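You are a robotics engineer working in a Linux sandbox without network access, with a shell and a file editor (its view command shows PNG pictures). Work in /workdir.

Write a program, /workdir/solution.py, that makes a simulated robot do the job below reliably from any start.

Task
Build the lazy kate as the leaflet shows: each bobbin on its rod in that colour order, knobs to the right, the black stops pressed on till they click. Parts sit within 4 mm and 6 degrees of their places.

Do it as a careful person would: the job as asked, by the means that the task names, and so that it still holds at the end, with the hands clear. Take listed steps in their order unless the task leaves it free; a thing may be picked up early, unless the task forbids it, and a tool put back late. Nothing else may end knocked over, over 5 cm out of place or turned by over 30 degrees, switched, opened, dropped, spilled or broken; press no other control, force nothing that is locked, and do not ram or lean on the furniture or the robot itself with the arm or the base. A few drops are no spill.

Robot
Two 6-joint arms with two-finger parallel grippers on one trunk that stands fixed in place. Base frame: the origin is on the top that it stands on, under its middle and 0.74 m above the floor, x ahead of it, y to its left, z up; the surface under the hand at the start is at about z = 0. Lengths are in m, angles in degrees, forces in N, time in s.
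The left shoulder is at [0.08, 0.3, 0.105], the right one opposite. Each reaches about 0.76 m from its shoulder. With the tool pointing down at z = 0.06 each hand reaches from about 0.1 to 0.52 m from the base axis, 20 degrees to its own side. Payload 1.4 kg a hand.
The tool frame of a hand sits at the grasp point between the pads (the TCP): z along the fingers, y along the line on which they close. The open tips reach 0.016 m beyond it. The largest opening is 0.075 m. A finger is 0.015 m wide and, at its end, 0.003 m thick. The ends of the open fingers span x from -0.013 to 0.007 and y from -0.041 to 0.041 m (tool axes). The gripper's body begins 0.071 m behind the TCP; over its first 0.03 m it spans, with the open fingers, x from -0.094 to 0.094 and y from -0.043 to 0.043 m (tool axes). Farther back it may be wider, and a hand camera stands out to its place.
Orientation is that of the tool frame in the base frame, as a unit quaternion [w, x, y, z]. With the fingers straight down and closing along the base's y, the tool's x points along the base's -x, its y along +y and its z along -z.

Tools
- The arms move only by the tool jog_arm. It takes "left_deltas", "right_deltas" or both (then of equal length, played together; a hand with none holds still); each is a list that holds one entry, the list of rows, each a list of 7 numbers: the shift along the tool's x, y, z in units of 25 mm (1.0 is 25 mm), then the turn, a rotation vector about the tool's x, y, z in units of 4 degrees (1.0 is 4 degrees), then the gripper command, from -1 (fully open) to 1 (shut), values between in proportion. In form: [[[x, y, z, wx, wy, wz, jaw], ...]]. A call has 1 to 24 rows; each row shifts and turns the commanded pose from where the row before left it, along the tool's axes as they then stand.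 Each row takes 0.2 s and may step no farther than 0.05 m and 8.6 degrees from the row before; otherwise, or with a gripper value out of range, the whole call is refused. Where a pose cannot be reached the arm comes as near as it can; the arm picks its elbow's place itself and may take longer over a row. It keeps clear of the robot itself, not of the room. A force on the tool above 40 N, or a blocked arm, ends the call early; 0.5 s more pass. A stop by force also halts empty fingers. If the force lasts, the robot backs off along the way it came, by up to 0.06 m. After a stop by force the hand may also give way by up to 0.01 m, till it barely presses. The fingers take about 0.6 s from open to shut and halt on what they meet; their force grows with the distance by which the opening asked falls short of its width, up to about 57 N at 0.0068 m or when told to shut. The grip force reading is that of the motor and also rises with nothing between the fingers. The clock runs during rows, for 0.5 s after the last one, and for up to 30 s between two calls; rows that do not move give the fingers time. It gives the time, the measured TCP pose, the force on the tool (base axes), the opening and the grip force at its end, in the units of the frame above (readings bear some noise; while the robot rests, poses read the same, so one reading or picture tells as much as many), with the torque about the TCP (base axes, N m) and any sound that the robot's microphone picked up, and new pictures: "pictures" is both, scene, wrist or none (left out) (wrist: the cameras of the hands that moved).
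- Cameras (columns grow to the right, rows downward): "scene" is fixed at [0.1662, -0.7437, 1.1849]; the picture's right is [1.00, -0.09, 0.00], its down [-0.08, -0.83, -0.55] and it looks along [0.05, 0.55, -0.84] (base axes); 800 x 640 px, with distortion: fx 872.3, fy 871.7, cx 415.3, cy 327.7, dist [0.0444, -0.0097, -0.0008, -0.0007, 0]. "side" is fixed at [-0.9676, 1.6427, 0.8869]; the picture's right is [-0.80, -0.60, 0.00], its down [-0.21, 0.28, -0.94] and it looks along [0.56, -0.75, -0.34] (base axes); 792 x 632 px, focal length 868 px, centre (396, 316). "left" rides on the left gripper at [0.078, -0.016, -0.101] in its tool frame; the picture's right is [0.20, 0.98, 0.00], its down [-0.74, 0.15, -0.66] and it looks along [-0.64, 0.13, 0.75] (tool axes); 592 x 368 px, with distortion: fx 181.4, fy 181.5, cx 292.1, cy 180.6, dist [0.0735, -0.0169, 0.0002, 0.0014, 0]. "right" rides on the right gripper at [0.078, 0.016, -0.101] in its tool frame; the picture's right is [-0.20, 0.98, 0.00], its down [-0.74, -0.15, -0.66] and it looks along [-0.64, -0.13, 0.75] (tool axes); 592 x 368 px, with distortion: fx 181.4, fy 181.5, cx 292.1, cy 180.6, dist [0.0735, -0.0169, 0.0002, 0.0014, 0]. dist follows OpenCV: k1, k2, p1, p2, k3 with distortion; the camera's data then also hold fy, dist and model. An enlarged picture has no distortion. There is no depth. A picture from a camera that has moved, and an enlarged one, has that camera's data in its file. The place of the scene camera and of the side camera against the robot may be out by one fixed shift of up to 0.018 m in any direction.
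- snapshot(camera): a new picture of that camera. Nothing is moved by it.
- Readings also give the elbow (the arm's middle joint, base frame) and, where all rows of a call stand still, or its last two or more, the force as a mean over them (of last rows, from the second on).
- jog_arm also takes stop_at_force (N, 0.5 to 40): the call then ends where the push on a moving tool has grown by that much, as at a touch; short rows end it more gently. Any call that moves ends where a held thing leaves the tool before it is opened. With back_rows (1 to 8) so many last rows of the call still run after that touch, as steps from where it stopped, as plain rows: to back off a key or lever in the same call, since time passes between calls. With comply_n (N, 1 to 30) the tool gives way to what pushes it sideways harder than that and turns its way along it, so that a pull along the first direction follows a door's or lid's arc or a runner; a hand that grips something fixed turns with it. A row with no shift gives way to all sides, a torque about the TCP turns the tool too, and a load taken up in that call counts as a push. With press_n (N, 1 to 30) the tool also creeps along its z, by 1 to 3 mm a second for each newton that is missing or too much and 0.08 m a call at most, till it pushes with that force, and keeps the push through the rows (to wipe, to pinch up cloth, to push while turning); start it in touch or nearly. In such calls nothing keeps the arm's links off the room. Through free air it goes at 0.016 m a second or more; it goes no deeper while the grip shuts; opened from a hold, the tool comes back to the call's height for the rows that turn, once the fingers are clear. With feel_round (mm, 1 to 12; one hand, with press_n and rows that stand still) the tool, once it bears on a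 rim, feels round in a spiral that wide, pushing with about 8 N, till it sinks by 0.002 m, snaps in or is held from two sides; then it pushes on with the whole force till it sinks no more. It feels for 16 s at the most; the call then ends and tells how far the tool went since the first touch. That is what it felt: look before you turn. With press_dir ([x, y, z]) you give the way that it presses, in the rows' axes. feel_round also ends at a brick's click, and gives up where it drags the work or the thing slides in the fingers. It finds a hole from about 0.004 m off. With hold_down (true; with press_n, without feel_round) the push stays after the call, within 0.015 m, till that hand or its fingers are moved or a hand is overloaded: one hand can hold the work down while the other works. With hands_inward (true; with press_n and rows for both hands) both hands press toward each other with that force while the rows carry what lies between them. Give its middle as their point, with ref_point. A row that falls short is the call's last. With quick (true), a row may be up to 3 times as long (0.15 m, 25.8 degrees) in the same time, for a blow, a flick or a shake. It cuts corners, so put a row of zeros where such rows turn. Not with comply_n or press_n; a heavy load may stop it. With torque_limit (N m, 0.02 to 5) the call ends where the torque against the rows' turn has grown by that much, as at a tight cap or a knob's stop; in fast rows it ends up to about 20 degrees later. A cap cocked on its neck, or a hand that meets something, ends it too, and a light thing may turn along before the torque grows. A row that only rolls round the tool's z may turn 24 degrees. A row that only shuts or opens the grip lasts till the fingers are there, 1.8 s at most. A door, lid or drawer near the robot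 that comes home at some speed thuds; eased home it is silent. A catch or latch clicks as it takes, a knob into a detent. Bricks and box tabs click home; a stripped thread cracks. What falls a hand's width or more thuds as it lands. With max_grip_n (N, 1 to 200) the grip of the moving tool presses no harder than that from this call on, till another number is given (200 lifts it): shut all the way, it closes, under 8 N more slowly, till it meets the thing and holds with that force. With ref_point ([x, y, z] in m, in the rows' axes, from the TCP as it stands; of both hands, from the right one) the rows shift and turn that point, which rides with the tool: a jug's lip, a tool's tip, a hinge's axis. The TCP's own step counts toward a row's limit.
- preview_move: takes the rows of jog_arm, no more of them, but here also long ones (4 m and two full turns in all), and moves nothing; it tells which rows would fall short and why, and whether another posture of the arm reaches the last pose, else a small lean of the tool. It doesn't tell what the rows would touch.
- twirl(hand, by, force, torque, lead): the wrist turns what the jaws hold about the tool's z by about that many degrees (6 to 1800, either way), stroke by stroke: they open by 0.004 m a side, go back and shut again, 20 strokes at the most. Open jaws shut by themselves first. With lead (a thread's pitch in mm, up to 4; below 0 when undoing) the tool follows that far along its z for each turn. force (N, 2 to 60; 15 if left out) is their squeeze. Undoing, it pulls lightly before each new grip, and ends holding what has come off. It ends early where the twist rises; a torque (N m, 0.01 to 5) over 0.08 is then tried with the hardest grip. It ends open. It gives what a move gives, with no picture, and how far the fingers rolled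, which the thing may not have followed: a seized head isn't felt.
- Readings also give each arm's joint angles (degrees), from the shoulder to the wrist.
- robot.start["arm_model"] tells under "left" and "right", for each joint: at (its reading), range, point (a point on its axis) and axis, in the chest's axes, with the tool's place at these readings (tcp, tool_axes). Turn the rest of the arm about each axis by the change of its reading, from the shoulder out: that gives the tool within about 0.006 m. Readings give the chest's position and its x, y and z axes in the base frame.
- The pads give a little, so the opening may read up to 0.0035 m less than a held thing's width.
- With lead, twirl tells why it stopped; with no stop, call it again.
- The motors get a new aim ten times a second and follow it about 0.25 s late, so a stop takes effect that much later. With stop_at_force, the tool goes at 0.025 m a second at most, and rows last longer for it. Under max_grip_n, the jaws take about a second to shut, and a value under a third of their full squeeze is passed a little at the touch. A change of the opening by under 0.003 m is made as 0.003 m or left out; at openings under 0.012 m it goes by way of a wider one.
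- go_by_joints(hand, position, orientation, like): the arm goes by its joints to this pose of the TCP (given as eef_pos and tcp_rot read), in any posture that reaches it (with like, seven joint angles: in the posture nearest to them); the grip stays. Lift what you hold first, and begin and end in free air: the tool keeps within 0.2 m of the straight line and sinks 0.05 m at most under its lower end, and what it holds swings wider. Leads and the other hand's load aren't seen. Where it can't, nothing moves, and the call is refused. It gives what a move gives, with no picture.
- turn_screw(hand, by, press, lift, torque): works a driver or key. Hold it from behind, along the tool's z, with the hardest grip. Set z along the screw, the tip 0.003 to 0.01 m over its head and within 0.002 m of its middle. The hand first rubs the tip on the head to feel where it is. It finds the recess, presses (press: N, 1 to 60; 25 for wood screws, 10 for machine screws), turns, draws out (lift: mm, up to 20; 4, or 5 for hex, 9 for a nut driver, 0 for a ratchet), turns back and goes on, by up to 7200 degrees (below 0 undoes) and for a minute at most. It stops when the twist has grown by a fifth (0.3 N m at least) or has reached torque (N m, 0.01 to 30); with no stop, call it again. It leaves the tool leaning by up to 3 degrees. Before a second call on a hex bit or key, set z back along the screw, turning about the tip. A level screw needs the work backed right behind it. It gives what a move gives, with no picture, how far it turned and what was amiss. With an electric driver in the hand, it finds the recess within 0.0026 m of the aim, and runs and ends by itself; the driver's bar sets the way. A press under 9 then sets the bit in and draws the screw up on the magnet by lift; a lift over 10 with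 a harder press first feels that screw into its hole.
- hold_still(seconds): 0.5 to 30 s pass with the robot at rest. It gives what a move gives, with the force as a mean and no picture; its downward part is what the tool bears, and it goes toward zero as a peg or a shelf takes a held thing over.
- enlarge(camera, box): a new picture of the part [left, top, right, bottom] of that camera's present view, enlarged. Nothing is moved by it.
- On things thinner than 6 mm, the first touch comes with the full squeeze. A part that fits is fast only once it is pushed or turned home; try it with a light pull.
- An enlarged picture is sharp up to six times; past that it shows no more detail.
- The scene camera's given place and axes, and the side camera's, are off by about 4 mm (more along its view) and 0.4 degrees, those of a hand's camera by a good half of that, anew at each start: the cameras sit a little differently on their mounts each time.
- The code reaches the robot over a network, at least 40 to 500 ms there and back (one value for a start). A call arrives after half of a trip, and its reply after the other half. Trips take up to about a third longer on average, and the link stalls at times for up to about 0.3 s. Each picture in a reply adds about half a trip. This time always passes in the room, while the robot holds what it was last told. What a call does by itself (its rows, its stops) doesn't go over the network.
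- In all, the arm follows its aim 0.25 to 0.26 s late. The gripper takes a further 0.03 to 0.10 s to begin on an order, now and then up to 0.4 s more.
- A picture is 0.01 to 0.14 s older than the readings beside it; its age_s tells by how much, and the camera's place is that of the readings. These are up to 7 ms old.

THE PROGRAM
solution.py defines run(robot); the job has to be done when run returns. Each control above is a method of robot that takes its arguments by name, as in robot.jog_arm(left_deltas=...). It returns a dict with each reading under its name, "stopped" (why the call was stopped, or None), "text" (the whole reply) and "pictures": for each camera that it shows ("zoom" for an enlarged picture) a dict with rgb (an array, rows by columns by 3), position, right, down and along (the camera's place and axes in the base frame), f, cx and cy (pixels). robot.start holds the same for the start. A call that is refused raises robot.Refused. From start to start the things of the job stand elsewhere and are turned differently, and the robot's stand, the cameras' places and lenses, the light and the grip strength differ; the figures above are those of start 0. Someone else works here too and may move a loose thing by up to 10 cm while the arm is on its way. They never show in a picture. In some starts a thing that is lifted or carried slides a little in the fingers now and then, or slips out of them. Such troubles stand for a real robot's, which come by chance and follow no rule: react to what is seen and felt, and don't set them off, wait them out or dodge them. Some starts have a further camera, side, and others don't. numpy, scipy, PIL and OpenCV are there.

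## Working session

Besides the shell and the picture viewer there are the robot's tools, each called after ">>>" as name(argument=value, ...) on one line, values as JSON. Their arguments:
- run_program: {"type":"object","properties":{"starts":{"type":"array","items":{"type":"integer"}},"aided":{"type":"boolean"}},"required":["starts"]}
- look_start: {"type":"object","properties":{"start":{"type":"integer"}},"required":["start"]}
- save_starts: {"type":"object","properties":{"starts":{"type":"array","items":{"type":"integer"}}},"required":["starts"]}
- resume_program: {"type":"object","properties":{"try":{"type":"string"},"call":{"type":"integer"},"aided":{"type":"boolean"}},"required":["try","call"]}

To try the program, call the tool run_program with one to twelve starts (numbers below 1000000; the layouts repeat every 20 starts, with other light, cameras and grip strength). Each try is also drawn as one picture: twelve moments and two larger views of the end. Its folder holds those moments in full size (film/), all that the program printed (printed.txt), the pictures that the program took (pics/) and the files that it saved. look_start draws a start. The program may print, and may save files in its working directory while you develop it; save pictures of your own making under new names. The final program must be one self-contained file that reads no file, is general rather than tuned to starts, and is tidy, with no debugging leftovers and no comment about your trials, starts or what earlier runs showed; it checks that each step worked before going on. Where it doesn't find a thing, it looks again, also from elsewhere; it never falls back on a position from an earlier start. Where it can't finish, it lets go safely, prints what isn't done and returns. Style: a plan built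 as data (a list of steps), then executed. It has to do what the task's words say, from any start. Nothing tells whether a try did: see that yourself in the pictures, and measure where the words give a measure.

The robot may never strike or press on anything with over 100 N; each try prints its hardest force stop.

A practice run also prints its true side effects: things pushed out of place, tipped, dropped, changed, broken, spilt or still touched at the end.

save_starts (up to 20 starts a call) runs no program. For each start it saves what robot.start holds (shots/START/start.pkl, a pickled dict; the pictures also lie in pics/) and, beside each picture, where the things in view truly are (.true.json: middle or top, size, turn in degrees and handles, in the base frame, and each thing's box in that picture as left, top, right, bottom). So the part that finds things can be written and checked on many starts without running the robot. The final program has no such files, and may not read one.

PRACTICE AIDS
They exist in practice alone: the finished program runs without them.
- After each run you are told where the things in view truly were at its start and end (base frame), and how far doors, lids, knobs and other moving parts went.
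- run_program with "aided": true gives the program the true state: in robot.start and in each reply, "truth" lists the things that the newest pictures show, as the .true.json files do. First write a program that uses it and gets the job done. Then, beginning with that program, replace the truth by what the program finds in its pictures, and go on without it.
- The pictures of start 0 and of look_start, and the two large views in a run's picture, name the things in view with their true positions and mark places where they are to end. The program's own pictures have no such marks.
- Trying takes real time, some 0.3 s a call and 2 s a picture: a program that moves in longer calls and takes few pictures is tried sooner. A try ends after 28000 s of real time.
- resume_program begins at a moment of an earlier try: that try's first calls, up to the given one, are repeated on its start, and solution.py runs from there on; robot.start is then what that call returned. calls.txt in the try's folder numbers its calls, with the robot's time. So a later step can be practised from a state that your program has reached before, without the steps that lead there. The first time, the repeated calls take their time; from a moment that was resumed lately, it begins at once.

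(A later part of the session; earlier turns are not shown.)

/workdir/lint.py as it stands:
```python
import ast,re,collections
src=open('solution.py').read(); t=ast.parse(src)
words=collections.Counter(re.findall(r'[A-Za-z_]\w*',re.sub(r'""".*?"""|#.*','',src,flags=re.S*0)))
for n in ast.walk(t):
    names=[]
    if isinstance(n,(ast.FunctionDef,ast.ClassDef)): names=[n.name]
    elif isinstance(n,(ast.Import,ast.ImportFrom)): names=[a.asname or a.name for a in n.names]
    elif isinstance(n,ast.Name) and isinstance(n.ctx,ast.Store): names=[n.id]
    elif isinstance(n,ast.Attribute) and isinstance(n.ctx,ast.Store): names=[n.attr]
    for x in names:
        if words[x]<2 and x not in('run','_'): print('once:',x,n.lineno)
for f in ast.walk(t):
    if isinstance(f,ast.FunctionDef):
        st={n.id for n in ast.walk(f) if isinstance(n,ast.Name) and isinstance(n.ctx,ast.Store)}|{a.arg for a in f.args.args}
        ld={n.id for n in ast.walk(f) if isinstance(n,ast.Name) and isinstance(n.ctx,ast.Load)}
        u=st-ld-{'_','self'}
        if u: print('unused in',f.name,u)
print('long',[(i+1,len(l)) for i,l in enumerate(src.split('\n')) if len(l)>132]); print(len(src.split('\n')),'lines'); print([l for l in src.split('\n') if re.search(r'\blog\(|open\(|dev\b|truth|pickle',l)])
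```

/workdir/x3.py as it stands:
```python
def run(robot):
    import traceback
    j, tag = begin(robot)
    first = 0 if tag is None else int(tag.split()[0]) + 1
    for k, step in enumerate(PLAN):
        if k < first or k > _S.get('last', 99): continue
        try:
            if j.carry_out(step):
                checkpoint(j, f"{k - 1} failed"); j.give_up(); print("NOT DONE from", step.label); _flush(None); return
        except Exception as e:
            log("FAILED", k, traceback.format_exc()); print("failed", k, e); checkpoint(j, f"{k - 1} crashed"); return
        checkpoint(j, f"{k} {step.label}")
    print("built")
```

```bash
cd /workdir && ls -la . src && wc -l src/*.py solution.py && grep -n "self.lose(part)" src/*.py && grep -n "< 11" src/*.py && grep -n "def rests\|leeway\|def gape\|post_holds" src/*.py | head -20; cat build.py
```

```text
.:
total 580
drwxr-xr-x  18 agent agent   4096 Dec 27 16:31 .
drwxr-xr-x  22 root  root    4096 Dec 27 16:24 ..
drwxr-xr-x   2 agent agent   4096 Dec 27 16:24 __pycache__
-rw-r--r--   1 agent agent    375 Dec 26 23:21 build.py
-rw-r--r--   1 agent agent   2605 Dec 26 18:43 cal1.py
-rw-r--r--   1 agent agent   7962 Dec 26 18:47 cal2.py
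-rw-r--r--   1 agent agent    748 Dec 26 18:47 cal3.py
-rw-r--r--   1 agent agent   2085 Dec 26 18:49 cal4.py
-rw-r--r--   1 agent agent   9773 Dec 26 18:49 cams.pkl
-rw-r--r--   1 agent agent   1078 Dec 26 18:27 common.py
-rw-r--r--   1 agent agent   1000 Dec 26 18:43 dev.py
-rw-r--r--   1 agent agent    784 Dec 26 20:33 dev2.py
-rw-r--r--   1 agent agent   2289 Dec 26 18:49 dims.json
-rw-r--r--   1 agent agent    975 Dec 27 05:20 drops.py
-rw-r--r--   1 agent agent    307 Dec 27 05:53 ed.py
-rw-r--r--   1 agent agent   2231 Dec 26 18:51 exp_lib.py
-rw-r--r--   1 agent agent   2028 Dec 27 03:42 f1.txt
-rw-r--r--   1 agent agent   2272 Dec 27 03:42 f2.txt
-rw-r--r--   1 agent agent   3482 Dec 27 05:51 fake.py
-rw-r--r--   1 agent agent  87854 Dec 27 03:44 final_v1.py
-rw-r--r--   1 agent agent   1836 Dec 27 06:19 harness.py
-rw-r--r--   1 agent agent   6746 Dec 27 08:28 hook.py
-rw-r--r--   1 agent agent   1661 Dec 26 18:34 kin0.py
-rwxr-xr-x   1 agent agent    241 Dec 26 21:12 lg.sh
-rw-r--r--   1 agent agent   1191 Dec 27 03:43 lint.py
-rw-r--r--   1 agent agent    652 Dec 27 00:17 misses.py
-rw-r--r--   1 agent agent   1668 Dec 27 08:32 o1.txt
-rw-r--r--   1 agent agent   2056 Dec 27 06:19 o2.txt
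-rw-r--r--   1 agent agent   2478 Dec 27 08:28 off.py
drwxr-xr-x   2 agent agent   4096 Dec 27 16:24 pics
-rw-r--r--   1 agent agent     79 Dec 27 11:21 resume.txt
drwxr-xr-x 135 agent agent   4096 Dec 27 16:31 runs
-rw-r--r--   1 agent agent    155 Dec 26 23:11 sh2.py
-rw-r--r--   1 agent agent   1107 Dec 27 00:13 shares.py
-rw-r--r--   1 agent agent    715 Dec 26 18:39 sheet.py
drwxr-xr-x  22 agent agent   4096 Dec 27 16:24 shots
-rw-r--r--   1 agent agent    600 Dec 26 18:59 skimage_free.py
-rw-r--r--   1 agent agent 117438 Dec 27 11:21 solution.py
drwxr-xr-x   2 agent agent   4096 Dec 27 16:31 src
drwxr-xr-x   2 agent agent   4096 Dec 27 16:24 src_v1
drwxr-xr-x   2 agent agent   4096 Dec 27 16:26 src_v14
drwxr-xr-x   2 agent agent   4096 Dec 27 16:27 src_v15
drwxr-xr-x   2 agent agent   4096 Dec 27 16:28 src_v16
drwxr-xr-x   2 agent agent   4096 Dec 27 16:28 src_v17
drwxr-xr-x   2 agent agent   4096 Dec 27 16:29 src_v18
drwxr-xr-x   2 agent agent   4096 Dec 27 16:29 src_v19
drwxr-xr-x   2 agent agent   4096 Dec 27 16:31 src_v20
drwxr-xr-x   2 agent agent   4096 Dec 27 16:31 src_v21
drwxr-xr-x   3 agent agent   4096 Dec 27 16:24 start0
-rwxr-xr-x   1 agent agent    487 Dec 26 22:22 stats.sh
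-rw-r--r--   1 agent agent    431 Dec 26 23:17 t1.py
-rw-r--r--   1 agent agent    579 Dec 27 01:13 t10.py
-rw-r--r--   1 agent agent   1112 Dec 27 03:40 t11.py
-rw-r--r--   1 agent agent    780 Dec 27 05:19 t12.py
-rw-r--r--   1 agent agent    314 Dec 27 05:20 t13.py
-rw-r--r--   1 agent agent   6670 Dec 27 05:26 t14.py
-rw-r--r--   1 agent agent   1493 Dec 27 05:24 t15.py
-rw-r--r--   1 agent agent   7665 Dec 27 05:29 t16.py
-rw-r--r--   1 agent agent   1119 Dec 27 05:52 t17.py
-rw-r--r--   1 agent agent    582 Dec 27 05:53 t18.py
-rw-r--r--   1 agent agent   2196 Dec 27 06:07 t19.py
-rw-r--r--   1 agent agent    843 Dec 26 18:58 t2.py
-rw-r--r--   1 agent agent    996 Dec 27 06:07 t20.py
-rw-r--r--   1 agent agent    534 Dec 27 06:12 t21.py
-rw-r--r--   1 agent agent   1511 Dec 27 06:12 t22.py
-rw-r--r--   1 agent agent    994 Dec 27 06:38 t23.py
-rw-r--r--   1 agent agent    633 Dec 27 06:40 t24.py
-rw-r--r--   1 agent agent   2640 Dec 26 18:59 t3.py
-rw-r--r--   1 agent agent    526 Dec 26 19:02 t4.py
-rw-r--r--   1 agent agent    602 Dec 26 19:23 t5.py
-rw-r--r--   1 agent agent    987 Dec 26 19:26 t6.py
-rw-r--r--   1 agent agent   1191 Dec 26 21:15 t7.py
-rw-r--r--   1 agent agent    867 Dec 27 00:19 t8.py
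-rw-r--r--   1 agent agent    490 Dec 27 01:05 t9.py
-rw-r--r--   1 agent agent  25388 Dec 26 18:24 truth_all.txt
drwxr-xr-x   2 agent agent   4096 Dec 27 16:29 view
-rw-r--r--   1 agent agent   2252 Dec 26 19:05 x1.py
-rw-r--r--   1 agent agent   1272 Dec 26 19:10 x2.py
-rw-r--r--   1 agent agent    593 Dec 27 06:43 x3.py
-rw-r--r--   1 agent agent   2270 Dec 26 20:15 x4.py
-rw-r--r--   1 agent agent   1613 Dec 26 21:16 x5.py
-rw-r--r--   1 agent agent   3340 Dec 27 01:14 x6.py
-rw-r--r--   1 agent agent   2648 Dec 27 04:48 x7.py
-rw-r--r--   1 agent agent   1973 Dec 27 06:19 x8.py

src:
total 136
drwxr-xr-x  2 agent agent  4096 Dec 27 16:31 .
drwxr-xr-x 18 agent agent  4096 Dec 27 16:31 ..
-rw-r--r--  1 agent agent  3514 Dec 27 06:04 a_geometry.py
-rw-r--r--  1 agent agent  8614 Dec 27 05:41 b_shapes.py
-rw-r--r--  1 agent agent  4687 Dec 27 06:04 c_parts.py
-rw-r--r--  1 agent agent 24361 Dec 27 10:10 d_vision.py
-rw-r--r--  1 agent agent 17061 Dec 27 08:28 e_arms.py
-rw-r--r--  1 agent agent  9303 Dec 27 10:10 f_kit.py
-rw-r--r--  1 agent agent  8631 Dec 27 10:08 g_watching.py
-rw-r--r--  1 agent agent 16144 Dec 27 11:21 h_handling.py
-rw-r--r--  1 agent agent 17784 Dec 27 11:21 i_job.py
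   124 src/a_geometry.py
   161 src/b_shapes.py
   114 src/c_parts.py
   455 src/d_vision.py
   328 src/e_arms.py
   179 src/f_kit.py
   152 src/g_watching.py
   293 src/h_handling.py
   349 src/i_job.py
  2262 solution.py
  4417 total
src/h_handling.py:55:                self.lose(part)
src/h_handling.py:178:        self.lose(part)
src/h_handling.py:276:                    self.lose(part)
src/i_job.py:229:            if stop.miss()[1] - rod.miss()[1] < 11:
src/f_kit.py:49:def post_holds(heights, leans, gape):
src/f_kit.py:95:    odd_holds=post_holds([42], ((-90, -45), (90, -35), (90, 0), (-90, 0), (90, 20), (-90, 20)), 14),
src/f_kit.py:96:    last_holds=post_holds((15, 35, 58), ((90, 0), (-90, 0), (90, 25), (-90, 25), (90, -25), (-90, -25)), 7),
src/g_watching.py:24:    def leeway(self, part, T, *ignore):
src/g_watching.py:61:        needed, overlap = self.support.score(part, toll) + 3, min(self.leeway(part, part.T, self.base), 0) - 3
src/g_watching.py:66:            possible = part.parent not in self.hands or self.leeway(part, part.T, self.base) > overlap
src/h_handling.py:116:                if self.rating(giver, tools[:1], [part, *self.arms], giving.hold.width, 15) > 8 and self.leeway(part, start) > 20:
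src/h_handling.py:145:    def rests(self, part):
src/h_handling.py:151:        return ([T for T in cradles if self.leeway(part, T, self.tray) > 6]
src/h_handling.py:152:                + [T for T in poses if self.leeway(part, shift(z=6) @ T) > 5.5])
import sys,glob,re
src=''.join(open(f).read() for f in sorted(glob.glob('/workdir/src/*.py')))
if len(sys.argv)>1: src+=open('/workdir/hook.py').read()+open(sys.argv[1]).read()
else: src=''.join(l for l in src.splitlines(True) if not re.match(r'\s*log\(',l) and not l.rstrip().endswith('# dev'))
open('/workdir/solution.py','w').write(src); compile(src,'solution.py','exec')
```

```bash
cd /workdir && export OMP_NUM_THREADS=1 OPENBLAS_NUM_THREADS=1; cp solution.py /tmp/dev_before.py; python3 build.py x3.py && cmp solution.py /tmp/dev_before.py && echo "dev build identical"; python3 build.py && python3 lint.py; wc solution.py; cp solution.py final_v2.py; cp src/* src_v21/; grep -n "log(\|open(\|truth\|# dev\|print(" solution.py; time python3 fake.py 0 9 | tail -8; cmp solution.py final_v2.py
```

```text
dev build identical
once: __len__ 524
long []
2136 lines
['    log = np.log(np.asarray(rgb, np.float32) + 12)', '    return np.clip(np.log((0.9 * this_edge + 0.1 * any_edge + 1e-9) / (0.3 * plain + 0.7 * any_edge + 1e-9)) + 1, -2, 4)', '        self.faces = np.float32([np.clip(np.log(density(colour) / usual), -2, 2) for colour in colours])']
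  2135  12902 108326 solution.py
140:    log = np.log(np.asarray(rgb, np.float32) + 12)
485:    return np.clip(np.log((0.9 * this_edge + 0.1 * any_edge + 1e-9) / (0.3 * plain + 0.7 * any_edge + 1e-9)) + 1, -2, 4)
780:        self.faces = np.float32([np.clip(np.log(density(colour) / usual), -2, 2) for colour in colours])
2094:                print(f"{step.label}: {setback}")
2133:            print("Not done: " + "; ".join(left.label for left in PLAN[number:]) + ".")
2135:    print("The lazy kate is built.")
   start_rod ['near rod:g1,r12,12'] {'right': array([15.,  4.]), 'left': array([16., 14.])} cpu 1.8 sim 212 calls 93 pics 102
   thread_bobbin ['red bobbin:g0,r12,12', ('threaded', 15)] {'left': array([6., 6.]), 'right': array([38., 14.])} cpu 2.4 sim 239 calls 106 pics 115
   push_home [] {'left': array([16., 10.]), 'right': array([32., -0.])} cpu 0.8 sim 251 calls 113 pics 121
   press_stop ['far rod:g1,r-12,12', 'far stop:g3,r4,12', ('push slack', 'left', 34), ('push slack', 'right', 39)] {'right': array([17., -1.]), 'left': array([4., 2.])} cpu 3.2 sim 279 calls 131 pics 133
   press_stop ['middle rod:g1,r-12,12', 'middle stop:g3,r-9,12', ('push slack', 'left', 39), ('push slack', 'right', 50)] {'right': array([14., -1.]), 'left': array([3., 1.])} cpu 3.1 sim 307 calls 149 pics 145
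   press_stop ['near rod:g1,r-12,12', 'near stop:g3,r-30,12', ('push slack', 'left', 42), ('push slack', 'right', 57)] {'right': array([24., -1.]), 'left': array([ 3., -1.])} cpu 3.1 sim 335 calls 167 pics 157
   plant_post ['post:g0,r8,12', ('push slack', 'left', 39)] {'left': array([7., 6.]), 'right': array([32., 10.])} cpu 3.9 sim 371 calls 183 pics 169
   look_over [] {'left': array([22.,  7.]), 'right': array([27., 14.])} cpu 0.9 sim 377 calls 185 pics 171
real	1m15.864s
user	1m13.798s
sys	0m0.169s
```

>>> run_program(starts=[172,173,174,175,176,177,178,179,180,181,182,183], aided=false)

```text
start 172: the program ran to its end; ended at 611 s after 465 calls; force stops 0; side effects: none; picture: runs/031_start172/film.png
truly, at the start (base frame, m): kate side board middle [0.317, 0.34, 0.039], turned -90.0 degrees; kate side board middle [0.317, 0.4, 0.039], turned -90.0 degrees; red plying bobbin middle [0.411, 0.17, 0.035], turned 0.0 degrees; bobbin rod middle [0.242, -0.308, 0.027], turned -178.0 degrees; yellow plying bobbin middle [0.231, 0.17, 0.035], turned 0.0 degrees; bobbin rod middle [0.317, -0.308, 0.027], turned -178.0 degrees; teal plying bobbin middle [0.321, 0.17, 0.035], turned 0.0 degrees; bobbin rod middle [0.392, -0.308, 0.027], turned -178.0 degrees; yarn guide post middle [0.407, 0.27, 0.054], turned -90.0 degrees; rod stop middle [0.219, 0.27, 0.019], turned 0.0 degrees; rod stop middle [0.274, 0.27, 0.019], turned 0.0 degrees; rod stop middle [0.329, 0.27, 0.019], turned 0.0 degrees; cream napkin middle [0.327, -0.542, 0.022], its own corners [[0.408, -0.472, 0.001], [0.369, -0.593, 0.001], [0.342, -0.657, 0.001], [0.297, -0.487, 0.045]], 24% lying open; lazy kate leaflet middle [0.582, -0.036, 0.133], turned -88.0 degrees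; yellow t-shirt middle [0.286, 0.58, 0.032], its own corners (two of the hem, then the upper outer ends) [[0.29, 0.501, 0.001], [0.282, 0.573, 0.001], [0.384, 0.629, 0.001], [0.209, 0.525, 0.001]], the middle of its top edge [0.308, 0.664, 0.005], 20% lying open; lazy kate base middle [0.315, 0.005, 0.018], turned -90.0 degrees
truly, at the end (base frame, m): kate side board middle [0.326, -0.045, 0.047], turned -90.0 degrees; kate side board middle [0.326, 0.056, 0.047], turned -90.0 degrees; red plying bobbin middle [0.258, 0.006, 0.057], turned 0.0 degrees; bobbin rod middle [0.394, 0.001, 0.059], turned 180.0 degrees; yellow plying bobbin middle [0.326, 0.007, 0.057], turned -1.0 degrees; bobbin rod middle [0.326, 0.001, 0.059], turned 180.0 degrees; teal plying bobbin middle [0.394, 0.006, 0.057], turned 0.0 degrees; bobbin rod middle [0.258, 0.001, 0.059], turned 180.0 degrees; yarn guide post middle [0.207, 0.006, 0.056], turned -88.0 degrees; rod stop middle [0.258, 0.075, 0.059], turned 0.0 degrees; rod stop middle [0.326, 0.075, 0.059], turned 0.0 degrees; rod stop middle [0.394, 0.075, 0.059], turned 0.0 degrees; lazy kate base middle [0.315, 0.006, 0.018], turned -90.0 degrees; lazy kate kit board middle [0.317, 0.005, 0.014], turned -90.0 degrees; lazy kate leaflet middle [0.582, -0.036, 0.133], turned -88.0 degrees; cream napkin middle [0.327, -0.542, 0.022], its own corners [[0.408, -0.472, 0.001], [0.369, -0.593, 0.001], [0.342, -0.657, 0.001], [0.297, -0.487, 0.045]], 24% lying open
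plant the guide post: the post isn't seen in its place
The lazy kate is built.

start 173: the program ran to its end; ended at 697 s after 452 calls; force stops 0; side effects: none; picture: runs/031_start173/film.png
truly, at the start (base frame, m): kate side board middle [0.317, 0.39, 0.039], turned -90.0 degrees; kate side board middle [0.317, 0.45, 0.039], turned -90.0 degrees; red plying bobbin middle [0.411, 0.22, 0.035], turned 0.0 degrees; bobbin rod middle [0.242, -0.258, 0.027], turned -178.0 degrees; yellow plying bobbin middle [0.231, 0.22, 0.035], turned 0.0 degrees; bobbin rod middle [0.317, -0.258, 0.027], turned -178.0 degrees; teal plying bobbin middle [0.321, 0.22, 0.035], turned 0.0 degrees; bobbin rod middle [0.392, -0.258, 0.027], turned -178.0 degrees; yarn guide post middle [0.407, 0.32, 0.054], turned -90.0 degrees; rod stop middle [0.219, 0.32, 0.019], turned 0.0 degrees; rod stop middle [0.274, 0.32, 0.019], turned 0.0 degrees; rod stop middle [0.329, 0.32, 0.019], turned 0.0 degrees; cream napkin middle [0.327, -0.492, 0.022], its own corners [[0.408, -0.422, 0.001], [0.369, -0.543, 0.001], [0.342, -0.607, 0.001], [0.297, -0.437, 0.045]], 24% lying open; lazy kate base middle [0.315, 0.055, 0.018], turned -90.0 degrees; lazy kate kit board middle [0.317, 0.055, 0.014], turned -90.0 degrees; lazy kate leaflet middle [0.587, 0.052, 0.133], turned -93.0 degrees
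truly, at the end (base frame, m): kate side board middle [0.326, 0.004, 0.047], turned -90.0 degrees; kate side board middle [0.326, 0.106, 0.047], turned -90.0 degrees; red plying bobbin middle [0.257, 0.055, 0.057], turned 0.0 degrees; bobbin rod middle [0.393, 0.049, 0.059], turned -180.0 degrees; yellow plying bobbin middle [0.326, 0.054, 0.057], turned 0.0 degrees; bobbin rod middle [0.326, 0.049, 0.059], turned -180.0 degrees; teal plying bobbin middle [0.393, 0.054, 0.057], turned 0.0 degrees; bobbin rod middle [0.257, 0.049, 0.059], turned -180.0 degrees; yarn guide post middle [0.207, 0.055, 0.056], turned -88.0 degrees; rod stop middle [0.257, 0.123, 0.059], turned 0.0 degrees; rod stop middle [0.325, 0.123, 0.059], turned 0.0 degrees; rod stop middle [0.393, 0.123, 0.059], turned 0.0 degrees; lazy kate base middle [0.314, 0.055, 0.018], turned -90.0 degrees; lazy kate kit board middle [0.317, 0.055, 0.014], turned -90.0 degrees; cream napkin middle [0.327, -0.492, 0.022], its own corners [[0.408, -0.422, 0.001], [0.369, -0.543, 0.001], [0.342, -0.607, 0.001], [0.297, -0.437, 0.045]], 24% lying open; lazy kate leaflet middle [0.587, 0.052, 0.133], turned -93.0 degrees
The lazy kate is built.

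start 174: the program ran to its end; ended at 666 s after 490 calls; force stops 0; side effects: none; picture: runs/031_start174/film.png
truly, at the start (base frame, m): kate side board middle [0.317, 0.24, 0.039], turned -90.0 degrees; kate side board middle [0.317, 0.3, 0.039], turned -90.0 degrees; red plying bobbin middle [0.411, 0.07, 0.035], turned 0.0 degrees; bobbin rod middle [0.242, -0.408, 0.027], turned -178.0 degrees; yellow plying bobbin middle [0.231, 0.07, 0.035], turned 0.0 degrees; bobbin rod middle [0.317, -0.408, 0.027], turned -178.0 degrees; teal plying bobbin middle [0.321, 0.07, 0.035], turned 0.0 degrees; bobbin rod middle [0.392, -0.408, 0.027], turned -178.0 degrees; yarn guide post middle [0.407, 0.17, 0.054], turned -90.0 degrees; rod stop middle [0.219, 0.17, 0.019], turned 0.0 degrees; rod stop middle [0.274, 0.17, 0.019], turned 0.0 degrees; rod stop middle [0.329, 0.17, 0.019], turned 0.0 degrees; yellow t-shirt middle [0.286, 0.48, 0.032], its own corners (two of the hem, then the upper outer ends) [[0.29, 0.401, 0.001], [0.282, 0.473, 0.001], [0.384, 0.529, 0.001], [0.209, 0.425, 0.001]], the middle of its top edge [0.308, 0.564, 0.005], 20% lying open; lazy kate leaflet middle [0.581, -0.136, 0.133], turned -89.0 degrees; lazy kate base middle [0.315, -0.095, 0.018], turned -90.0 degrees; lazy kate kit board middle [0.317, -0.095, 0.014], turned -90.0 degrees
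truly, at the end (base frame, m): kate side board middle [0.328, -0.145, 0.047], turned -90.0 degrees; kate side board middle [0.327, -0.043, 0.047], turned -90.0 degrees; red plying bobbin middle [0.26, -0.093, 0.057], turned 0.0 degrees; bobbin rod middle [0.395, -0.099, 0.059], turned -180.0 degrees; yellow plying bobbin middle [0.328, -0.094, 0.057], turned 0.0 degrees; bobbin rod middle [0.328, -0.099, 0.059], turned -180.0 degrees; teal plying bobbin middle [0.396, -0.092, 0.057], turned 0.0 degrees; bobbin rod middle [0.26, -0.099, 0.059], turned -180.0 degrees; yarn guide post middle [0.208, -0.095, 0.056], turned -90.0 degrees; rod stop middle [0.259, -0.025, 0.059], turned 0.0 degrees; rod stop middle [0.328, -0.025, 0.059], turned 0.0 degrees; rod stop middle [0.395, -0.025, 0.059], turned 0.0 degrees; lazy kate base middle [0.315, -0.094, 0.018], turned -90.0 degrees; lazy kate kit board middle [0.317, -0.095, 0.014], turned -90.0 degrees; lazy kate leaflet middle [0.581, -0.136, 0.133], turned -89.0 degrees; cream napkin middle [0.327, -0.642, 0.022], its own corners [[0.408, -0.572, 0.001], [0.369, -0.693, 0.001], [0.342, -0.757, 0.001], [0.297, -0.587, 0.045]], 24% lying open
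push the middle rod home: the middle rod isn't seen in its place
press the far stop on: the far stop didn't click
The lazy kate is built.

start 175: the program ran to its end; ended at 669 s after 502 calls; force stops 0; side effects: none; picture: runs/031_start175/film.png
truly, at the start (base frame, m): kate side board middle [0.317, 0.39, 0.039], turned -90.0 degrees; kate side board middle [0.317, 0.45, 0.039], turned -90.0 degrees; red plying bobbin middle [0.411, 0.22, 0.035], turned 0.0 degrees; bobbin rod middle [0.242, -0.258, 0.027], turned -178.0 degrees; yellow plying bobbin middle [0.231, 0.22, 0.035], turned 0.0 degrees; bobbin rod middle [0.317, -0.258, 0.027], turned -178.0 degrees; teal plying bobbin middle [0.321, 0.22, 0.035], turned 0.0 degrees; bobbin rod middle [0.392, -0.258, 0.027], turned -178.0 degrees; yarn guide post middle [0.407, 0.32, 0.054], turned -90.0 degrees; rod stop middle [0.219, 0.32, 0.019], turned 0.0 degrees; rod stop middle [0.274, 0.32, 0.019], turned 0.0 degrees; rod stop middle [0.329, 0.32, 0.019], turned 0.0 degrees; cream napkin middle [0.327, -0.492, 0.022], its own corners [[0.408, -0.422, 0.001], [0.369, -0.543, 0.001], [0.342, -0.607, 0.001], [0.297, -0.437, 0.045]], 24% lying open; lazy kate base middle [0.315, 0.055, 0.018], turned -90.0 degrees; lazy kate kit board middle [0.317, 0.055, 0.014], turned -90.0 degrees; lazy kate leaflet middle [0.615, 0.062, 0.133], turned -85.0 degrees
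truly, at the end (base frame, m): kate side board middle [0.326, 0.004, 0.047], turned -90.0 degrees; kate side board middle [0.327, 0.106, 0.047], turned -90.0 degrees; red plying bobbin middle [0.258, 0.055, 0.057], turned 0.0 degrees; bobbin rod middle [0.394, 0.05, 0.059], turned 180.0 degrees; yellow plying bobbin middle [0.326, 0.056, 0.057], turned -1.0 degrees; bobbin rod middle [0.326, 0.05, 0.059], turned 180.0 degrees; teal plying bobbin middle [0.394, 0.055, 0.057], turned 0.0 degrees; bobbin rod middle [0.258, 0.049, 0.059], turned 180.0 degrees; yarn guide post middle [0.207, 0.055, 0.056], turned -88.0 degrees; rod stop middle [0.258, 0.123, 0.059], turned 0.0 degrees; rod stop middle [0.327, 0.124, 0.059], turned 0.0 degrees; rod stop middle [0.394, 0.124, 0.059], turned 0.0 degrees; lazy kate base middle [0.315, 0.055, 0.018], turned -90.0 degrees; lazy kate kit board middle [0.317, 0.055, 0.014], turned -90.0 degrees; cream napkin middle [0.327, -0.492, 0.022], its own corners [[0.408, -0.422, 0.001], [0.369, -0.543, 0.001], [0.342, -0.607, 0.001], [0.297, -0.437, 0.045]], 24% lying open; yellow t-shirt middle [0.286, 0.63, 0.032], its own corners (two of the hem, then the upper outer ends) [[0.29, 0.551, 0.001], [0.282, 0.623, 0.001], [0.384, 0.679, 0.001], [0.209, 0.575, 0.001]], the middle of its top edge [0.308, 0.714, 0.005], 20% lying open
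thread the red bobbin: the red bobbin isn't seen where the fingers should have it
thread the red bobbin: the red bobbin has slid in the fingers
The lazy kate is built.

start 176: the program ran to its end; ended at 596 s after 444 calls; force stops 0; side effects: none; picture: runs/031_start176/film.png
truly, at the start (base frame, m): kate side board middle [0.317, 0.34, 0.039], turned -90.0 degrees; kate side board middle [0.317, 0.4, 0.039], turned -90.0 degrees; red plying bobbin middle [0.411, 0.17, 0.035], turned 0.0 degrees; bobbin rod middle [0.242, -0.308, 0.027], turned -178.0 degrees; yellow plying bobbin middle [0.231, 0.17, 0.035], turned 0.0 degrees; bobbin rod middle [0.317, -0.308, 0.027], turned -178.0 degrees; teal plying bobbin middle [0.321, 0.17, 0.035], turned 0.0 degrees; bobbin rod middle [0.392, -0.308, 0.027], turned -178.0 degrees; yarn guide post middle [0.407, 0.27, 0.054], turned -90.0 degrees; rod stop middle [0.219, 0.27, 0.019], turned 0.0 degrees; rod stop middle [0.274, 0.27, 0.019], turned 0.0 degrees; rod stop middle [0.329, 0.27, 0.019], turned 0.0 degrees; cream napkin middle [0.327, -0.542, 0.022], its own corners [[0.408, -0.472, 0.001], [0.369, -0.593, 0.001], [0.342, -0.657, 0.001], [0.297, -0.487, 0.045]], 24% lying open; lazy kate leaflet middle [0.594, -0.061, 0.133], turned -86.0 degrees; yellow t-shirt middle [0.286, 0.58, 0.032], its own corners (two of the hem, then the upper outer ends) [[0.29, 0.501, 0.001], [0.282, 0.573, 0.001], [0.384, 0.629, 0.001], [0.209, 0.525, 0.001]], the middle of its top edge [0.308, 0.664, 0.005], 20% lying open; lazy kate base middle [0.315, 0.005, 0.018], turned -90.0 degrees
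truly, at the end (base frame, m): kate side board middle [0.327, -0.046, 0.047], turned -90.0 degrees; kate side board middle [0.327, 0.056, 0.047], turned -90.0 degrees; red plying bobbin middle [0.259, 0.007, 0.057], turned 0.0 degrees; bobbin rod middle [0.395, 0.0, 0.059], turned -180.0 degrees; yellow plying bobbin middle [0.326, 0.007, 0.057], turned 0.0 degrees; bobbin rod middle [0.327, 0.0, 0.059], turned -180.0 degrees; teal plying bobbin middle [0.395, 0.006, 0.057], turned 0.0 degrees; bobbin rod middle [0.259, 0.0, 0.059], turned -180.0 degrees; yarn guide post middle [0.208, 0.005, 0.056], turned -89.0 degrees; rod stop middle [0.258, 0.074, 0.059], turned 0.0 degrees; rod stop middle [0.326, 0.074, 0.059], turned 0.0 degrees; rod stop middle [0.395, 0.074, 0.059], turned 0.0 degrees; lazy kate base middle [0.315, 0.005, 0.018], turned -90.0 degrees; lazy kate kit board middle [0.317, 0.005, 0.014], turned -90.0 degrees; lazy kate leaflet middle [0.594, -0.061, 0.133], turned -86.0 degrees; cream napkin middle [0.327, -0.542, 0.022], its own corners [[0.408, -0.472, 0.001], [0.369, -0.593, 0.001], [0.342, -0.657, 0.001], [0.297, -0.487, 0.045]], 24% lying open
The lazy kate is built.

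start 177: the program ran to its end; ended at 567 s after 423 calls; force stops 0; side effects: none; picture: runs/031_start177/film.png
truly, at the start (base frame, m): kate side board middle [0.317, 0.34, 0.039], turned -90.0 degrees; kate side board middle [0.317, 0.4, 0.039], turned -90.0 degrees; red plying bobbin middle [0.411, 0.17, 0.035], turned 0.0 degrees; bobbin rod middle [0.242, -0.308, 0.027], turned -178.0 degrees; yellow plying bobbin middle [0.231, 0.17, 0.035], turned 0.0 degrees; bobbin rod middle [0.317, -0.308, 0.027], turned -178.0 degrees; teal plying bobbin middle [0.321, 0.17, 0.035], turned 0.0 degrees; bobbin rod middle [0.392, -0.308, 0.027], turned -178.0 degrees; yarn guide post middle [0.407, 0.27, 0.054], turned -90.0 degrees; rod stop middle [0.219, 0.27, 0.019], turned 0.0 degrees; rod stop middle [0.274, 0.27, 0.019], turned 0.0 degrees; rod stop middle [0.329, 0.27, 0.019], turned 0.0 degrees; cream napkin middle [0.327, -0.542, 0.022], its own corners [[0.408, -0.472, 0.001], [0.369, -0.593, 0.001], [0.342, -0.657, 0.001], [0.297, -0.487, 0.045]], 24% lying open; lazy kate leaflet middle [0.601, -0.078, 0.133], turned -84.0 degrees; yellow t-shirt middle [0.286, 0.58, 0.032], its own corners (two of the hem, then the upper outer ends) [[0.29, 0.501, 0.001], [0.282, 0.573, 0.001], [0.384, 0.629, 0.001], [0.209, 0.525, 0.001]], the middle of its top edge [0.308, 0.664, 0.005], 20% lying open; lazy kate base middle [0.315, 0.005, 0.018], turned -90.0 degrees
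truly, at the end (base frame, m): kate side board middle [0.327, -0.046, 0.047], turned -90.0 degrees; kate side board middle [0.326, 0.056, 0.047], turned -90.0 degrees; red plying bobbin middle [0.258, 0.008, 0.057], turned 0.0 degrees; bobbin rod middle [0.395, -0.001, 0.059], turned -180.0 degrees; yellow plying bobbin middle [0.327, 0.006, 0.057], turned 0.0 degrees; bobbin rod middle [0.327, 0.0, 0.059], turned -180.0 degrees; teal plying bobbin middle [0.395, 0.006, 0.057], turned 1.0 degrees; bobbin rod middle [0.258, 0.001, 0.059], turned -180.0 degrees; yarn guide post middle [0.208, 0.006, 0.056], turned -89.0 degrees; rod stop middle [0.258, 0.075, 0.059], turned 0.0 degrees; rod stop middle [0.326, 0.074, 0.059], turned 0.0 degrees; rod stop middle [0.394, 0.073, 0.059], turned 1.0 degrees; lazy kate base middle [0.314, 0.005, 0.018], turned -90.0 degrees; lazy kate kit board middle [0.317, 0.005, 0.014], turned -90.0 degrees; lazy kate leaflet middle [0.601, -0.078, 0.133], turned -84.0 degrees; cream napkin middle [0.327, -0.542, 0.022], its own corners [[0.408, -0.472, 0.001], [0.369, -0.593, 0.001], [0.342, -0.657, 0.001], [0.297, -0.487, 0.045]], 24% lying open
The lazy kate is built.

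start 178: the program ran to its end; ended at 641 s after 457 calls; force stops 0; side effects: none; picture: runs/031_start178/film.png
truly, at the start (base frame, m): kate side board middle [0.267, 0.29, 0.039], turned -90.0 degrees; kate side board middle [0.267, 0.35, 0.039], turned -90.0 degrees; red plying bobbin middle [0.361, 0.12, 0.035], turned 0.0 degrees; bobbin rod middle [0.192, -0.358, 0.027], turned -178.0 degrees; yellow plying bobbin middle [0.181, 0.12, 0.035], turned 0.0 degrees; bobbin rod middle [0.267, -0.358, 0.027], turned -178.0 degrees; teal plying bobbin middle [0.271, 0.12, 0.035], turned 0.0 degrees; bobbin rod middle [0.342, -0.358, 0.027], turned -178.0 degrees; yarn guide post middle [0.357, 0.22, 0.054], turned -90.0 degrees; rod stop middle [0.169, 0.22, 0.019], turned 0.0 degrees; rod stop middle [0.224, 0.22, 0.019], turned 0.0 degrees; rod stop middle [0.279, 0.22, 0.019], turned 0.0 degrees; lazy kate leaflet middle [0.544, -0.056, 0.133], turned -86.0 degrees; yellow t-shirt middle [0.236, 0.53, 0.032], its own corners (two of the hem, then the upper outer ends) [[0.24, 0.451, 0.001], [0.232, 0.523, 0.001], [0.334, 0.579, 0.001], [0.159, 0.475, 0.001]], the middle of its top edge [0.258, 0.614, 0.005], 20% lying open; lazy kate base middle [0.265, -0.045, 0.018], turned -90.0 degrees; lazy kate kit board middle [0.267, -0.045, 0.014], turned -90.0 degrees
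truly, at the end (base frame, m): kate side board middle [0.275, -0.095, 0.047], turned -90.0 degrees; kate side board middle [0.276, 0.006, 0.047], turned -90.0 degrees; red plying bobbin middle [0.207, -0.042, 0.057], turned 0.0 degrees; bobbin rod middle [0.343, -0.051, 0.059], turned 180.0 degrees; yellow plying bobbin middle [0.275, -0.044, 0.057], turned 0.0 degrees; bobbin rod middle [0.275, -0.05, 0.059], turned 180.0 degrees; teal plying bobbin middle [0.343, -0.045, 0.057], turned 0.0 degrees; bobbin rod middle [0.207, -0.049, 0.059], turned 180.0 degrees; yarn guide post middle [0.156, -0.044, 0.056], turned -90.0 degrees; rod stop middle [0.207, 0.025, 0.059], turned 0.0 degrees; rod stop middle [0.275, 0.024, 0.059], turned 0.0 degrees; rod stop middle [0.343, 0.023, 0.059], turned 0.0 degrees; lazy kate base middle [0.264, -0.045, 0.018], turned -90.0 degrees; lazy kate kit board middle [0.267, -0.045, 0.014], turned -90.0 degrees; cream napkin middle [0.277, -0.592, 0.022], its own corners [[0.358, -0.522, 0.001], [0.319, -0.643, 0.001], [0.292, -0.707, 0.001], [0.247, -0.537, 0.045]], 24% lying open; lazy kate leaflet middle [0.544, -0.056, 0.133], turned -86.0 degrees
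The lazy kate is built.

start 179: the program ran to its end; ended at 626 s after 443 calls; force stops 0; side effects: none; picture: runs/031_start179/film.png
truly, at the start (base frame, m): kate side board middle [0.317, 0.39, 0.039], turned -90.0 degrees; kate side board middle [0.317, 0.45, 0.039], turned -90.0 degrees; red plying bobbin middle [0.411, 0.22, 0.035], turned 0.0 degrees; bobbin rod middle [0.242, -0.258, 0.027], turned -178.0 degrees; yellow plying bobbin middle [0.231, 0.22, 0.035], turned 0.0 degrees; bobbin rod middle [0.317, -0.258, 0.027], turned -178.0 degrees; teal plying bobbin middle [0.321, 0.22, 0.035], turned 0.0 degrees; bobbin rod middle [0.392, -0.258, 0.027], turned -178.0 degrees; yarn guide post middle [0.407, 0.32, 0.054], turned -90.0 degrees; rod stop middle [0.219, 0.32, 0.019], turned 0.0 degrees; rod stop middle [0.274, 0.32, 0.019], turned 0.0 degrees; rod stop middle [0.329, 0.32, 0.019], turned 0.0 degrees; cream napkin middle [0.327, -0.492, 0.022], its own corners [[0.408, -0.422, 0.001], [0.369, -0.543, 0.001], [0.342, -0.607, 0.001], [0.297, -0.437, 0.045]], 24% lying open; lazy kate base middle [0.315, 0.055, 0.018], turned -90.0 degrees; lazy kate kit board middle [0.317, 0.055, 0.014], turned -90.0 degrees; lazy kate leaflet middle [0.596, -0.031, 0.133], turned -96.0 degrees
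truly, at the end (base frame, m): kate side board middle [0.326, 0.004, 0.047], turned -90.0 degrees; kate side board middle [0.327, 0.106, 0.047], turned -90.0 degrees; red plying bobbin middle [0.259, 0.057, 0.057], turned 0.0 degrees; bobbin rod middle [0.394, 0.049, 0.059], turned 180.0 degrees; yellow plying bobbin middle [0.327, 0.054, 0.057], turned 0.0 degrees; bobbin rod middle [0.326, 0.049, 0.059], turned 180.0 degrees; teal plying bobbin middle [0.394, 0.055, 0.057], turned 0.0 degrees; bobbin rod middle [0.258, 0.049, 0.059], turned 180.0 degrees; yarn guide post middle [0.208, 0.055, 0.056], turned -91.0 degrees; rod stop middle [0.259, 0.123, 0.059], turned 0.0 degrees; rod stop middle [0.327, 0.123, 0.059], turned 0.0 degrees; rod stop middle [0.394, 0.123, 0.059], turned 0.0 degrees; lazy kate base middle [0.315, 0.055, 0.018], turned -90.0 degrees; lazy kate kit board middle [0.317, 0.055, 0.014], turned -90.0 degrees; lazy kate leaflet middle [0.596, -0.031, 0.133], turned -96.0 degrees; cream napkin middle [0.327, -0.492, 0.022], its own corners [[0.408, -0.422, 0.001], [0.369, -0.543, 0.001], [0.342, -0.607, 0.001], [0.297, -0.437, 0.045]], 24% lying open
The lazy kate is built.

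start 180: the program ran to its end; ended at 666 s after 484 calls; force stops 0; side effects: none; picture: runs/031_start180/film.png
truly, at the start (base frame, m): kate side board middle [0.317, 0.34, 0.039], turned -90.0 degrees; kate side board middle [0.317, 0.4, 0.039], turned -90.0 degrees; red plying bobbin middle [0.411, 0.17, 0.035], turned 0.0 degrees; bobbin rod middle [0.242, -0.308, 0.027], turned -178.0 degrees; yellow plying bobbin middle [0.231, 0.17, 0.035], turned 0.0 degrees; bobbin rod middle [0.317, -0.308, 0.027], turned -178.0 degrees; teal plying bobbin middle [0.321, 0.17, 0.035], turned 0.0 degrees; bobbin rod middle [0.392, -0.308, 0.027], turned -178.0 degrees; yarn guide post middle [0.407, 0.27, 0.054], turned -90.0 degrees; rod stop middle [0.219, 0.27, 0.019], turned 0.0 degrees; rod stop middle [0.274, 0.27, 0.019], turned 0.0 degrees; rod stop middle [0.329, 0.27, 0.019], turned 0.0 degrees; cream napkin middle [0.327, -0.542, 0.022], its own corners [[0.408, -0.472, 0.001], [0.369, -0.593, 0.001], [0.342, -0.657, 0.001], [0.297, -0.487, 0.045]], 24% lying open; lazy kate leaflet middle [0.605, -0.069, 0.133], turned -84.0 degrees; yellow t-shirt middle [0.286, 0.58, 0.032], its own corners (two of the hem, then the upper outer ends) [[0.29, 0.501, 0.001], [0.282, 0.573, 0.001], [0.384, 0.629, 0.001], [0.209, 0.525, 0.001]], the middle of its top edge [0.308, 0.664, 0.005], 20% lying open; lazy kate base middle [0.315, 0.005, 0.018], turned -90.0 degrees
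truly, at the end (base frame, m): kate side board middle [0.326, -0.046, 0.047], turned -90.0 degrees; kate side board middle [0.327, 0.057, 0.047], turned -90.0 degrees; red plying bobbin middle [0.258, 0.007, 0.057], turned -1.0 degrees; bobbin rod middle [0.394, 0.001, 0.059], turned 180.0 degrees; yellow plying bobbin middle [0.326, 0.005, 0.057], turned 0.0 degrees; bobbin rod middle [0.326, -0.001, 0.059], turned 180.0 degrees; teal plying bobbin middle [0.394, 0.007, 0.057], turned 0.0 degrees; bobbin rod middle [0.258, 0.001, 0.059], turned 179.0 degrees; yarn guide post middle [0.208, 0.005, 0.056], turned -91.0 degrees; rod stop middle [0.259, 0.075, 0.059], turned -1.0 degrees; rod stop middle [0.327, 0.073, 0.059], turned 0.0 degrees; rod stop middle [0.395, 0.075, 0.059], turned 0.0 degrees; lazy kate base middle [0.315, 0.005, 0.018], turned -90.0 degrees; lazy kate kit board middle [0.317, 0.005, 0.014], turned -90.0 degrees; lazy kate leaflet middle [0.605, -0.069, 0.133], turned -84.0 degrees; cream napkin middle [0.327, -0.542, 0.022], its own corners [[0.408, -0.472, 0.001], [0.369, -0.593, 0.001], [0.342, -0.657, 0.001], [0.297, -0.487, 0.045]], 24% lying open
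The lazy kate is built.

start 181: the program ran to its end; ended at 592 s after 439 calls; force stops 0; side effects: none; picture: runs/031_start181/film.png
truly, at the start (base frame, m): kate side board middle [0.267, 0.29, 0.039], turned -90.0 degrees; kate side board middle [0.267, 0.35, 0.039], turned -90.0 degrees; red plying bobbin middle [0.361, 0.12, 0.035], turned 0.0 degrees; bobbin rod middle [0.192, -0.358, 0.027], turned -178.0 degrees; yellow plying bobbin middle [0.181, 0.12, 0.035], turned 0.0 degrees; bobbin rod middle [0.267, -0.358, 0.027], turned -178.0 degrees; teal plying bobbin middle [0.271, 0.12, 0.035], turned 0.0 degrees; bobbin rod middle [0.342, -0.358, 0.027], turned -178.0 degrees; yarn guide post middle [0.357, 0.22, 0.054], turned -90.0 degrees; rod stop middle [0.169, 0.22, 0.019], turned 0.0 degrees; rod stop middle [0.224, 0.22, 0.019], turned 0.0 degrees; rod stop middle [0.279, 0.22, 0.019], turned 0.0 degrees; lazy kate leaflet middle [0.561, -0.104, 0.133], turned -84.0 degrees; yellow t-shirt middle [0.236, 0.53, 0.032], its own corners (two of the hem, then the upper outer ends) [[0.24, 0.451, 0.001], [0.232, 0.523, 0.001], [0.334, 0.579, 0.001], [0.159, 0.475, 0.001]], the middle of its top edge [0.258, 0.614, 0.005], 20% lying open; lazy kate base middle [0.265, -0.045, 0.018], turned -90.0 degrees; lazy kate kit board middle [0.267, -0.045, 0.014], turned -90.0 degrees
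truly, at the end (base frame, m): kate side board middle [0.276, -0.095, 0.047], turned -90.0 degrees; kate side board middle [0.276, 0.007, 0.047], turned -90.0 degrees; red plying bobbin middle [0.208, -0.043, 0.057], turned 0.0 degrees; bobbin rod middle [0.344, -0.05, 0.059], turned -180.0 degrees; yellow plying bobbin middle [0.275, -0.045, 0.057], turned 0.0 degrees; bobbin rod middle [0.276, -0.051, 0.059], turned 0.0 degrees; teal plying bobbin middle [0.344, -0.044, 0.057], turned 0.0 degrees; bobbin rod middle [0.208, -0.051, 0.059], turned -180.0 degrees; yarn guide post middle [0.158, -0.044, 0.056], turned -90.0 degrees; rod stop middle [0.208, 0.023, 0.059], turned 0.0 degrees; rod stop middle [0.276, 0.023, 0.059], turned 0.0 degrees; rod stop middle [0.344, 0.024, 0.059], turned 0.0 degrees; lazy kate base middle [0.265, -0.044, 0.018], turned -90.0 degrees; lazy kate kit board middle [0.267, -0.045, 0.014], turned -90.0 degrees; cloth beam middle [0.297, -0.316, -0.203], turned -90.0 degrees; lazy kate leaflet middle [0.561, -0.104, 0.133], turned -84.0 degrees
The lazy kate is built.

start 182: the program ran to its end; ended at 703 s after 527 calls; force stops 0; side effects: none; picture: runs/031_start182/film.png
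truly, at the start (base frame, m): kate side board middle [0.317, 0.34, 0.039], turned -90.0 degrees; kate side board middle [0.317, 0.4, 0.039], turned -90.0 degrees; red plying bobbin middle [0.411, 0.17, 0.035], turned 0.0 degrees; bobbin rod middle [0.242, -0.308, 0.027], turned -178.0 degrees; yellow plying bobbin middle [0.231, 0.17, 0.035], turned 0.0 degrees; bobbin rod middle [0.317, -0.308, 0.027], turned -178.0 degrees; teal plying bobbin middle [0.321, 0.17, 0.035], turned 0.0 degrees; bobbin rod middle [0.392, -0.308, 0.027], turned -178.0 degrees; yarn guide post middle [0.407, 0.27, 0.054], turned -90.0 degrees; rod stop middle [0.219, 0.27, 0.019], turned 0.0 degrees; rod stop middle [0.274, 0.27, 0.019], turned 0.0 degrees; rod stop middle [0.329, 0.27, 0.019], turned 0.0 degrees; cream napkin middle [0.327, -0.542, 0.022], its own corners [[0.408, -0.472, 0.001], [0.369, -0.593, 0.001], [0.342, -0.657, 0.001], [0.297, -0.487, 0.045]], 24% lying open; yellow t-shirt middle [0.286, 0.58, 0.032], its own corners (two of the hem, then the upper outer ends) [[0.29, 0.501, 0.001], [0.282, 0.573, 0.001], [0.384, 0.629, 0.001], [0.209, 0.525, 0.001]], the middle of its top edge [0.308, 0.664, 0.005], 20% lying open; lazy kate base middle [0.315, 0.005, 0.018], turned -90.0 degrees; lazy kate kit board middle [0.317, 0.005, 0.014], turned -90.0 degrees
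truly, at the end (base frame, m): kate side board middle [0.326, -0.045, 0.047], turned -90.0 degrees; kate side board middle [0.326, 0.057, 0.047], turned -90.0 degrees; red plying bobbin middle [0.258, 0.007, 0.057], turned 0.0 degrees; bobbin rod middle [0.394, 0.0, 0.059], turned -180.0 degrees; yellow plying bobbin middle [0.326, 0.007, 0.057], turned 0.0 degrees; bobbin rod middle [0.326, 0.001, 0.059], turned -180.0 degrees; teal plying bobbin middle [0.394, 0.006, 0.057], turned 0.0 degrees; bobbin rod middle [0.258, 0.001, 0.059], turned -180.0 degrees; yarn guide post middle [0.208, 0.005, 0.056], turned -87.0 degrees; rod stop middle [0.258, 0.075, 0.059], turned 0.0 degrees; rod stop middle [0.326, 0.075, 0.059], turned 0.0 degrees; rod stop middle [0.394, 0.074, 0.059], turned 0.0 degrees; lazy kate base middle [0.315, 0.005, 0.018], turned -90.0 degrees; lazy kate kit board middle [0.317, 0.005, 0.014], turned -90.0 degrees; cream napkin middle [0.327, -0.542, 0.022], its own corners [[0.408, -0.472, 0.001], [0.369, -0.593, 0.001], [0.342, -0.657, 0.001], [0.297, -0.487, 0.045]], 24% lying open; lazy kate leaflet middle [0.616, -0.02, 0.133], turned -91.0 degrees
stand the left board in its slot: SVD did not converge
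plant the guide post: the post isn't seen in its place
The lazy kate is built.

start 183: the program ran to its end; ended at 694 s after 524 calls; force stops 0; side effects: none; picture: runs/031_start183/film.png
truly, at the start (base frame, m): kate side board middle [0.267, 0.29, 0.039], turned -90.0 degrees; kate side board middle [0.267, 0.35, 0.039], turned -90.0 degrees; red plying bobbin middle [0.361, 0.12, 0.035], turned 0.0 degrees; bobbin rod middle [0.192, -0.358, 0.027], turned -178.0 degrees; yellow plying bobbin middle [0.181, 0.12, 0.035], turned 0.0 degrees; bobbin rod middle [0.267, -0.358, 0.027], turned -178.0 degrees; teal plying bobbin middle [0.271, 0.12, 0.035], turned 0.0 degrees; bobbin rod middle [0.342, -0.358, 0.027], turned -178.0 degrees; yarn guide post middle [0.357, 0.22, 0.054], turned -90.0 degrees; rod stop middle [0.169, 0.22, 0.019], turned 0.0 degrees; rod stop middle [0.224, 0.22, 0.019], turned 0.0 degrees; rod stop middle [0.279, 0.22, 0.019], turned 0.0 degrees; lazy kate leaflet middle [0.545, -0.043, 0.133], turned -94.0 degrees; yellow t-shirt middle [0.236, 0.53, 0.032], its own corners (two of the hem, then the upper outer ends) [[0.24, 0.451, 0.001], [0.232, 0.523, 0.001], [0.334, 0.579, 0.001], [0.159, 0.475, 0.001]], the middle of its top edge [0.258, 0.614, 0.005], 20% lying open; lazy kate base middle [0.265, -0.045, 0.018], turned -90.0 degrees; lazy kate kit board middle [0.267, -0.045, 0.014], turned -90.0 degrees
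truly, at the end (base frame, m): kate side board middle [0.278, -0.091, 0.047], turned -88.0 degrees; kate side board middle [0.275, 0.011, 0.047], turned -88.0 degrees; red plying bobbin middle [0.208, -0.04, 0.057], turned 2.0 degrees; bobbin rod middle [0.344, -0.043, 0.059], turned -178.0 degrees; yellow plying bobbin middle [0.276, -0.04, 0.057], turned 1.0 degrees; bobbin rod middle [0.276, -0.046, 0.059], turned -179.0 degrees; teal plying bobbin middle [0.343, -0.037, 0.057], turned 2.0 degrees; bobbin rod middle [0.208, -0.046, 0.059], turned -179.0 degrees; yarn guide post middle [0.157, -0.043, 0.056], turned -87.0 degrees; rod stop middle [0.206, 0.028, 0.059], turned 1.0 degrees; rod stop middle [0.274, 0.028, 0.059], turned 1.0 degrees; rod stop middle [0.342, 0.031, 0.059], turned 2.0 degrees; lazy kate base middle [0.264, -0.04, 0.018], turned -88.0 degrees; lazy kate kit board middle [0.267, -0.045, 0.014], turned -90.0 degrees; cream napkin middle [0.277, -0.592, 0.022], its own corners [[0.358, -0.522, 0.001], [0.319, -0.643, 0.001], [0.292, -0.707, 0.001], [0.247, -0.537, 0.045]], 24% lying open; lazy kate leaflet middle [0.545, -0.043, 0.133], turned -94.0 degrees
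plant the guide post: SVD did not converge
plant the guide post: the post isn't seen in its place
The lazy kate is built.
```

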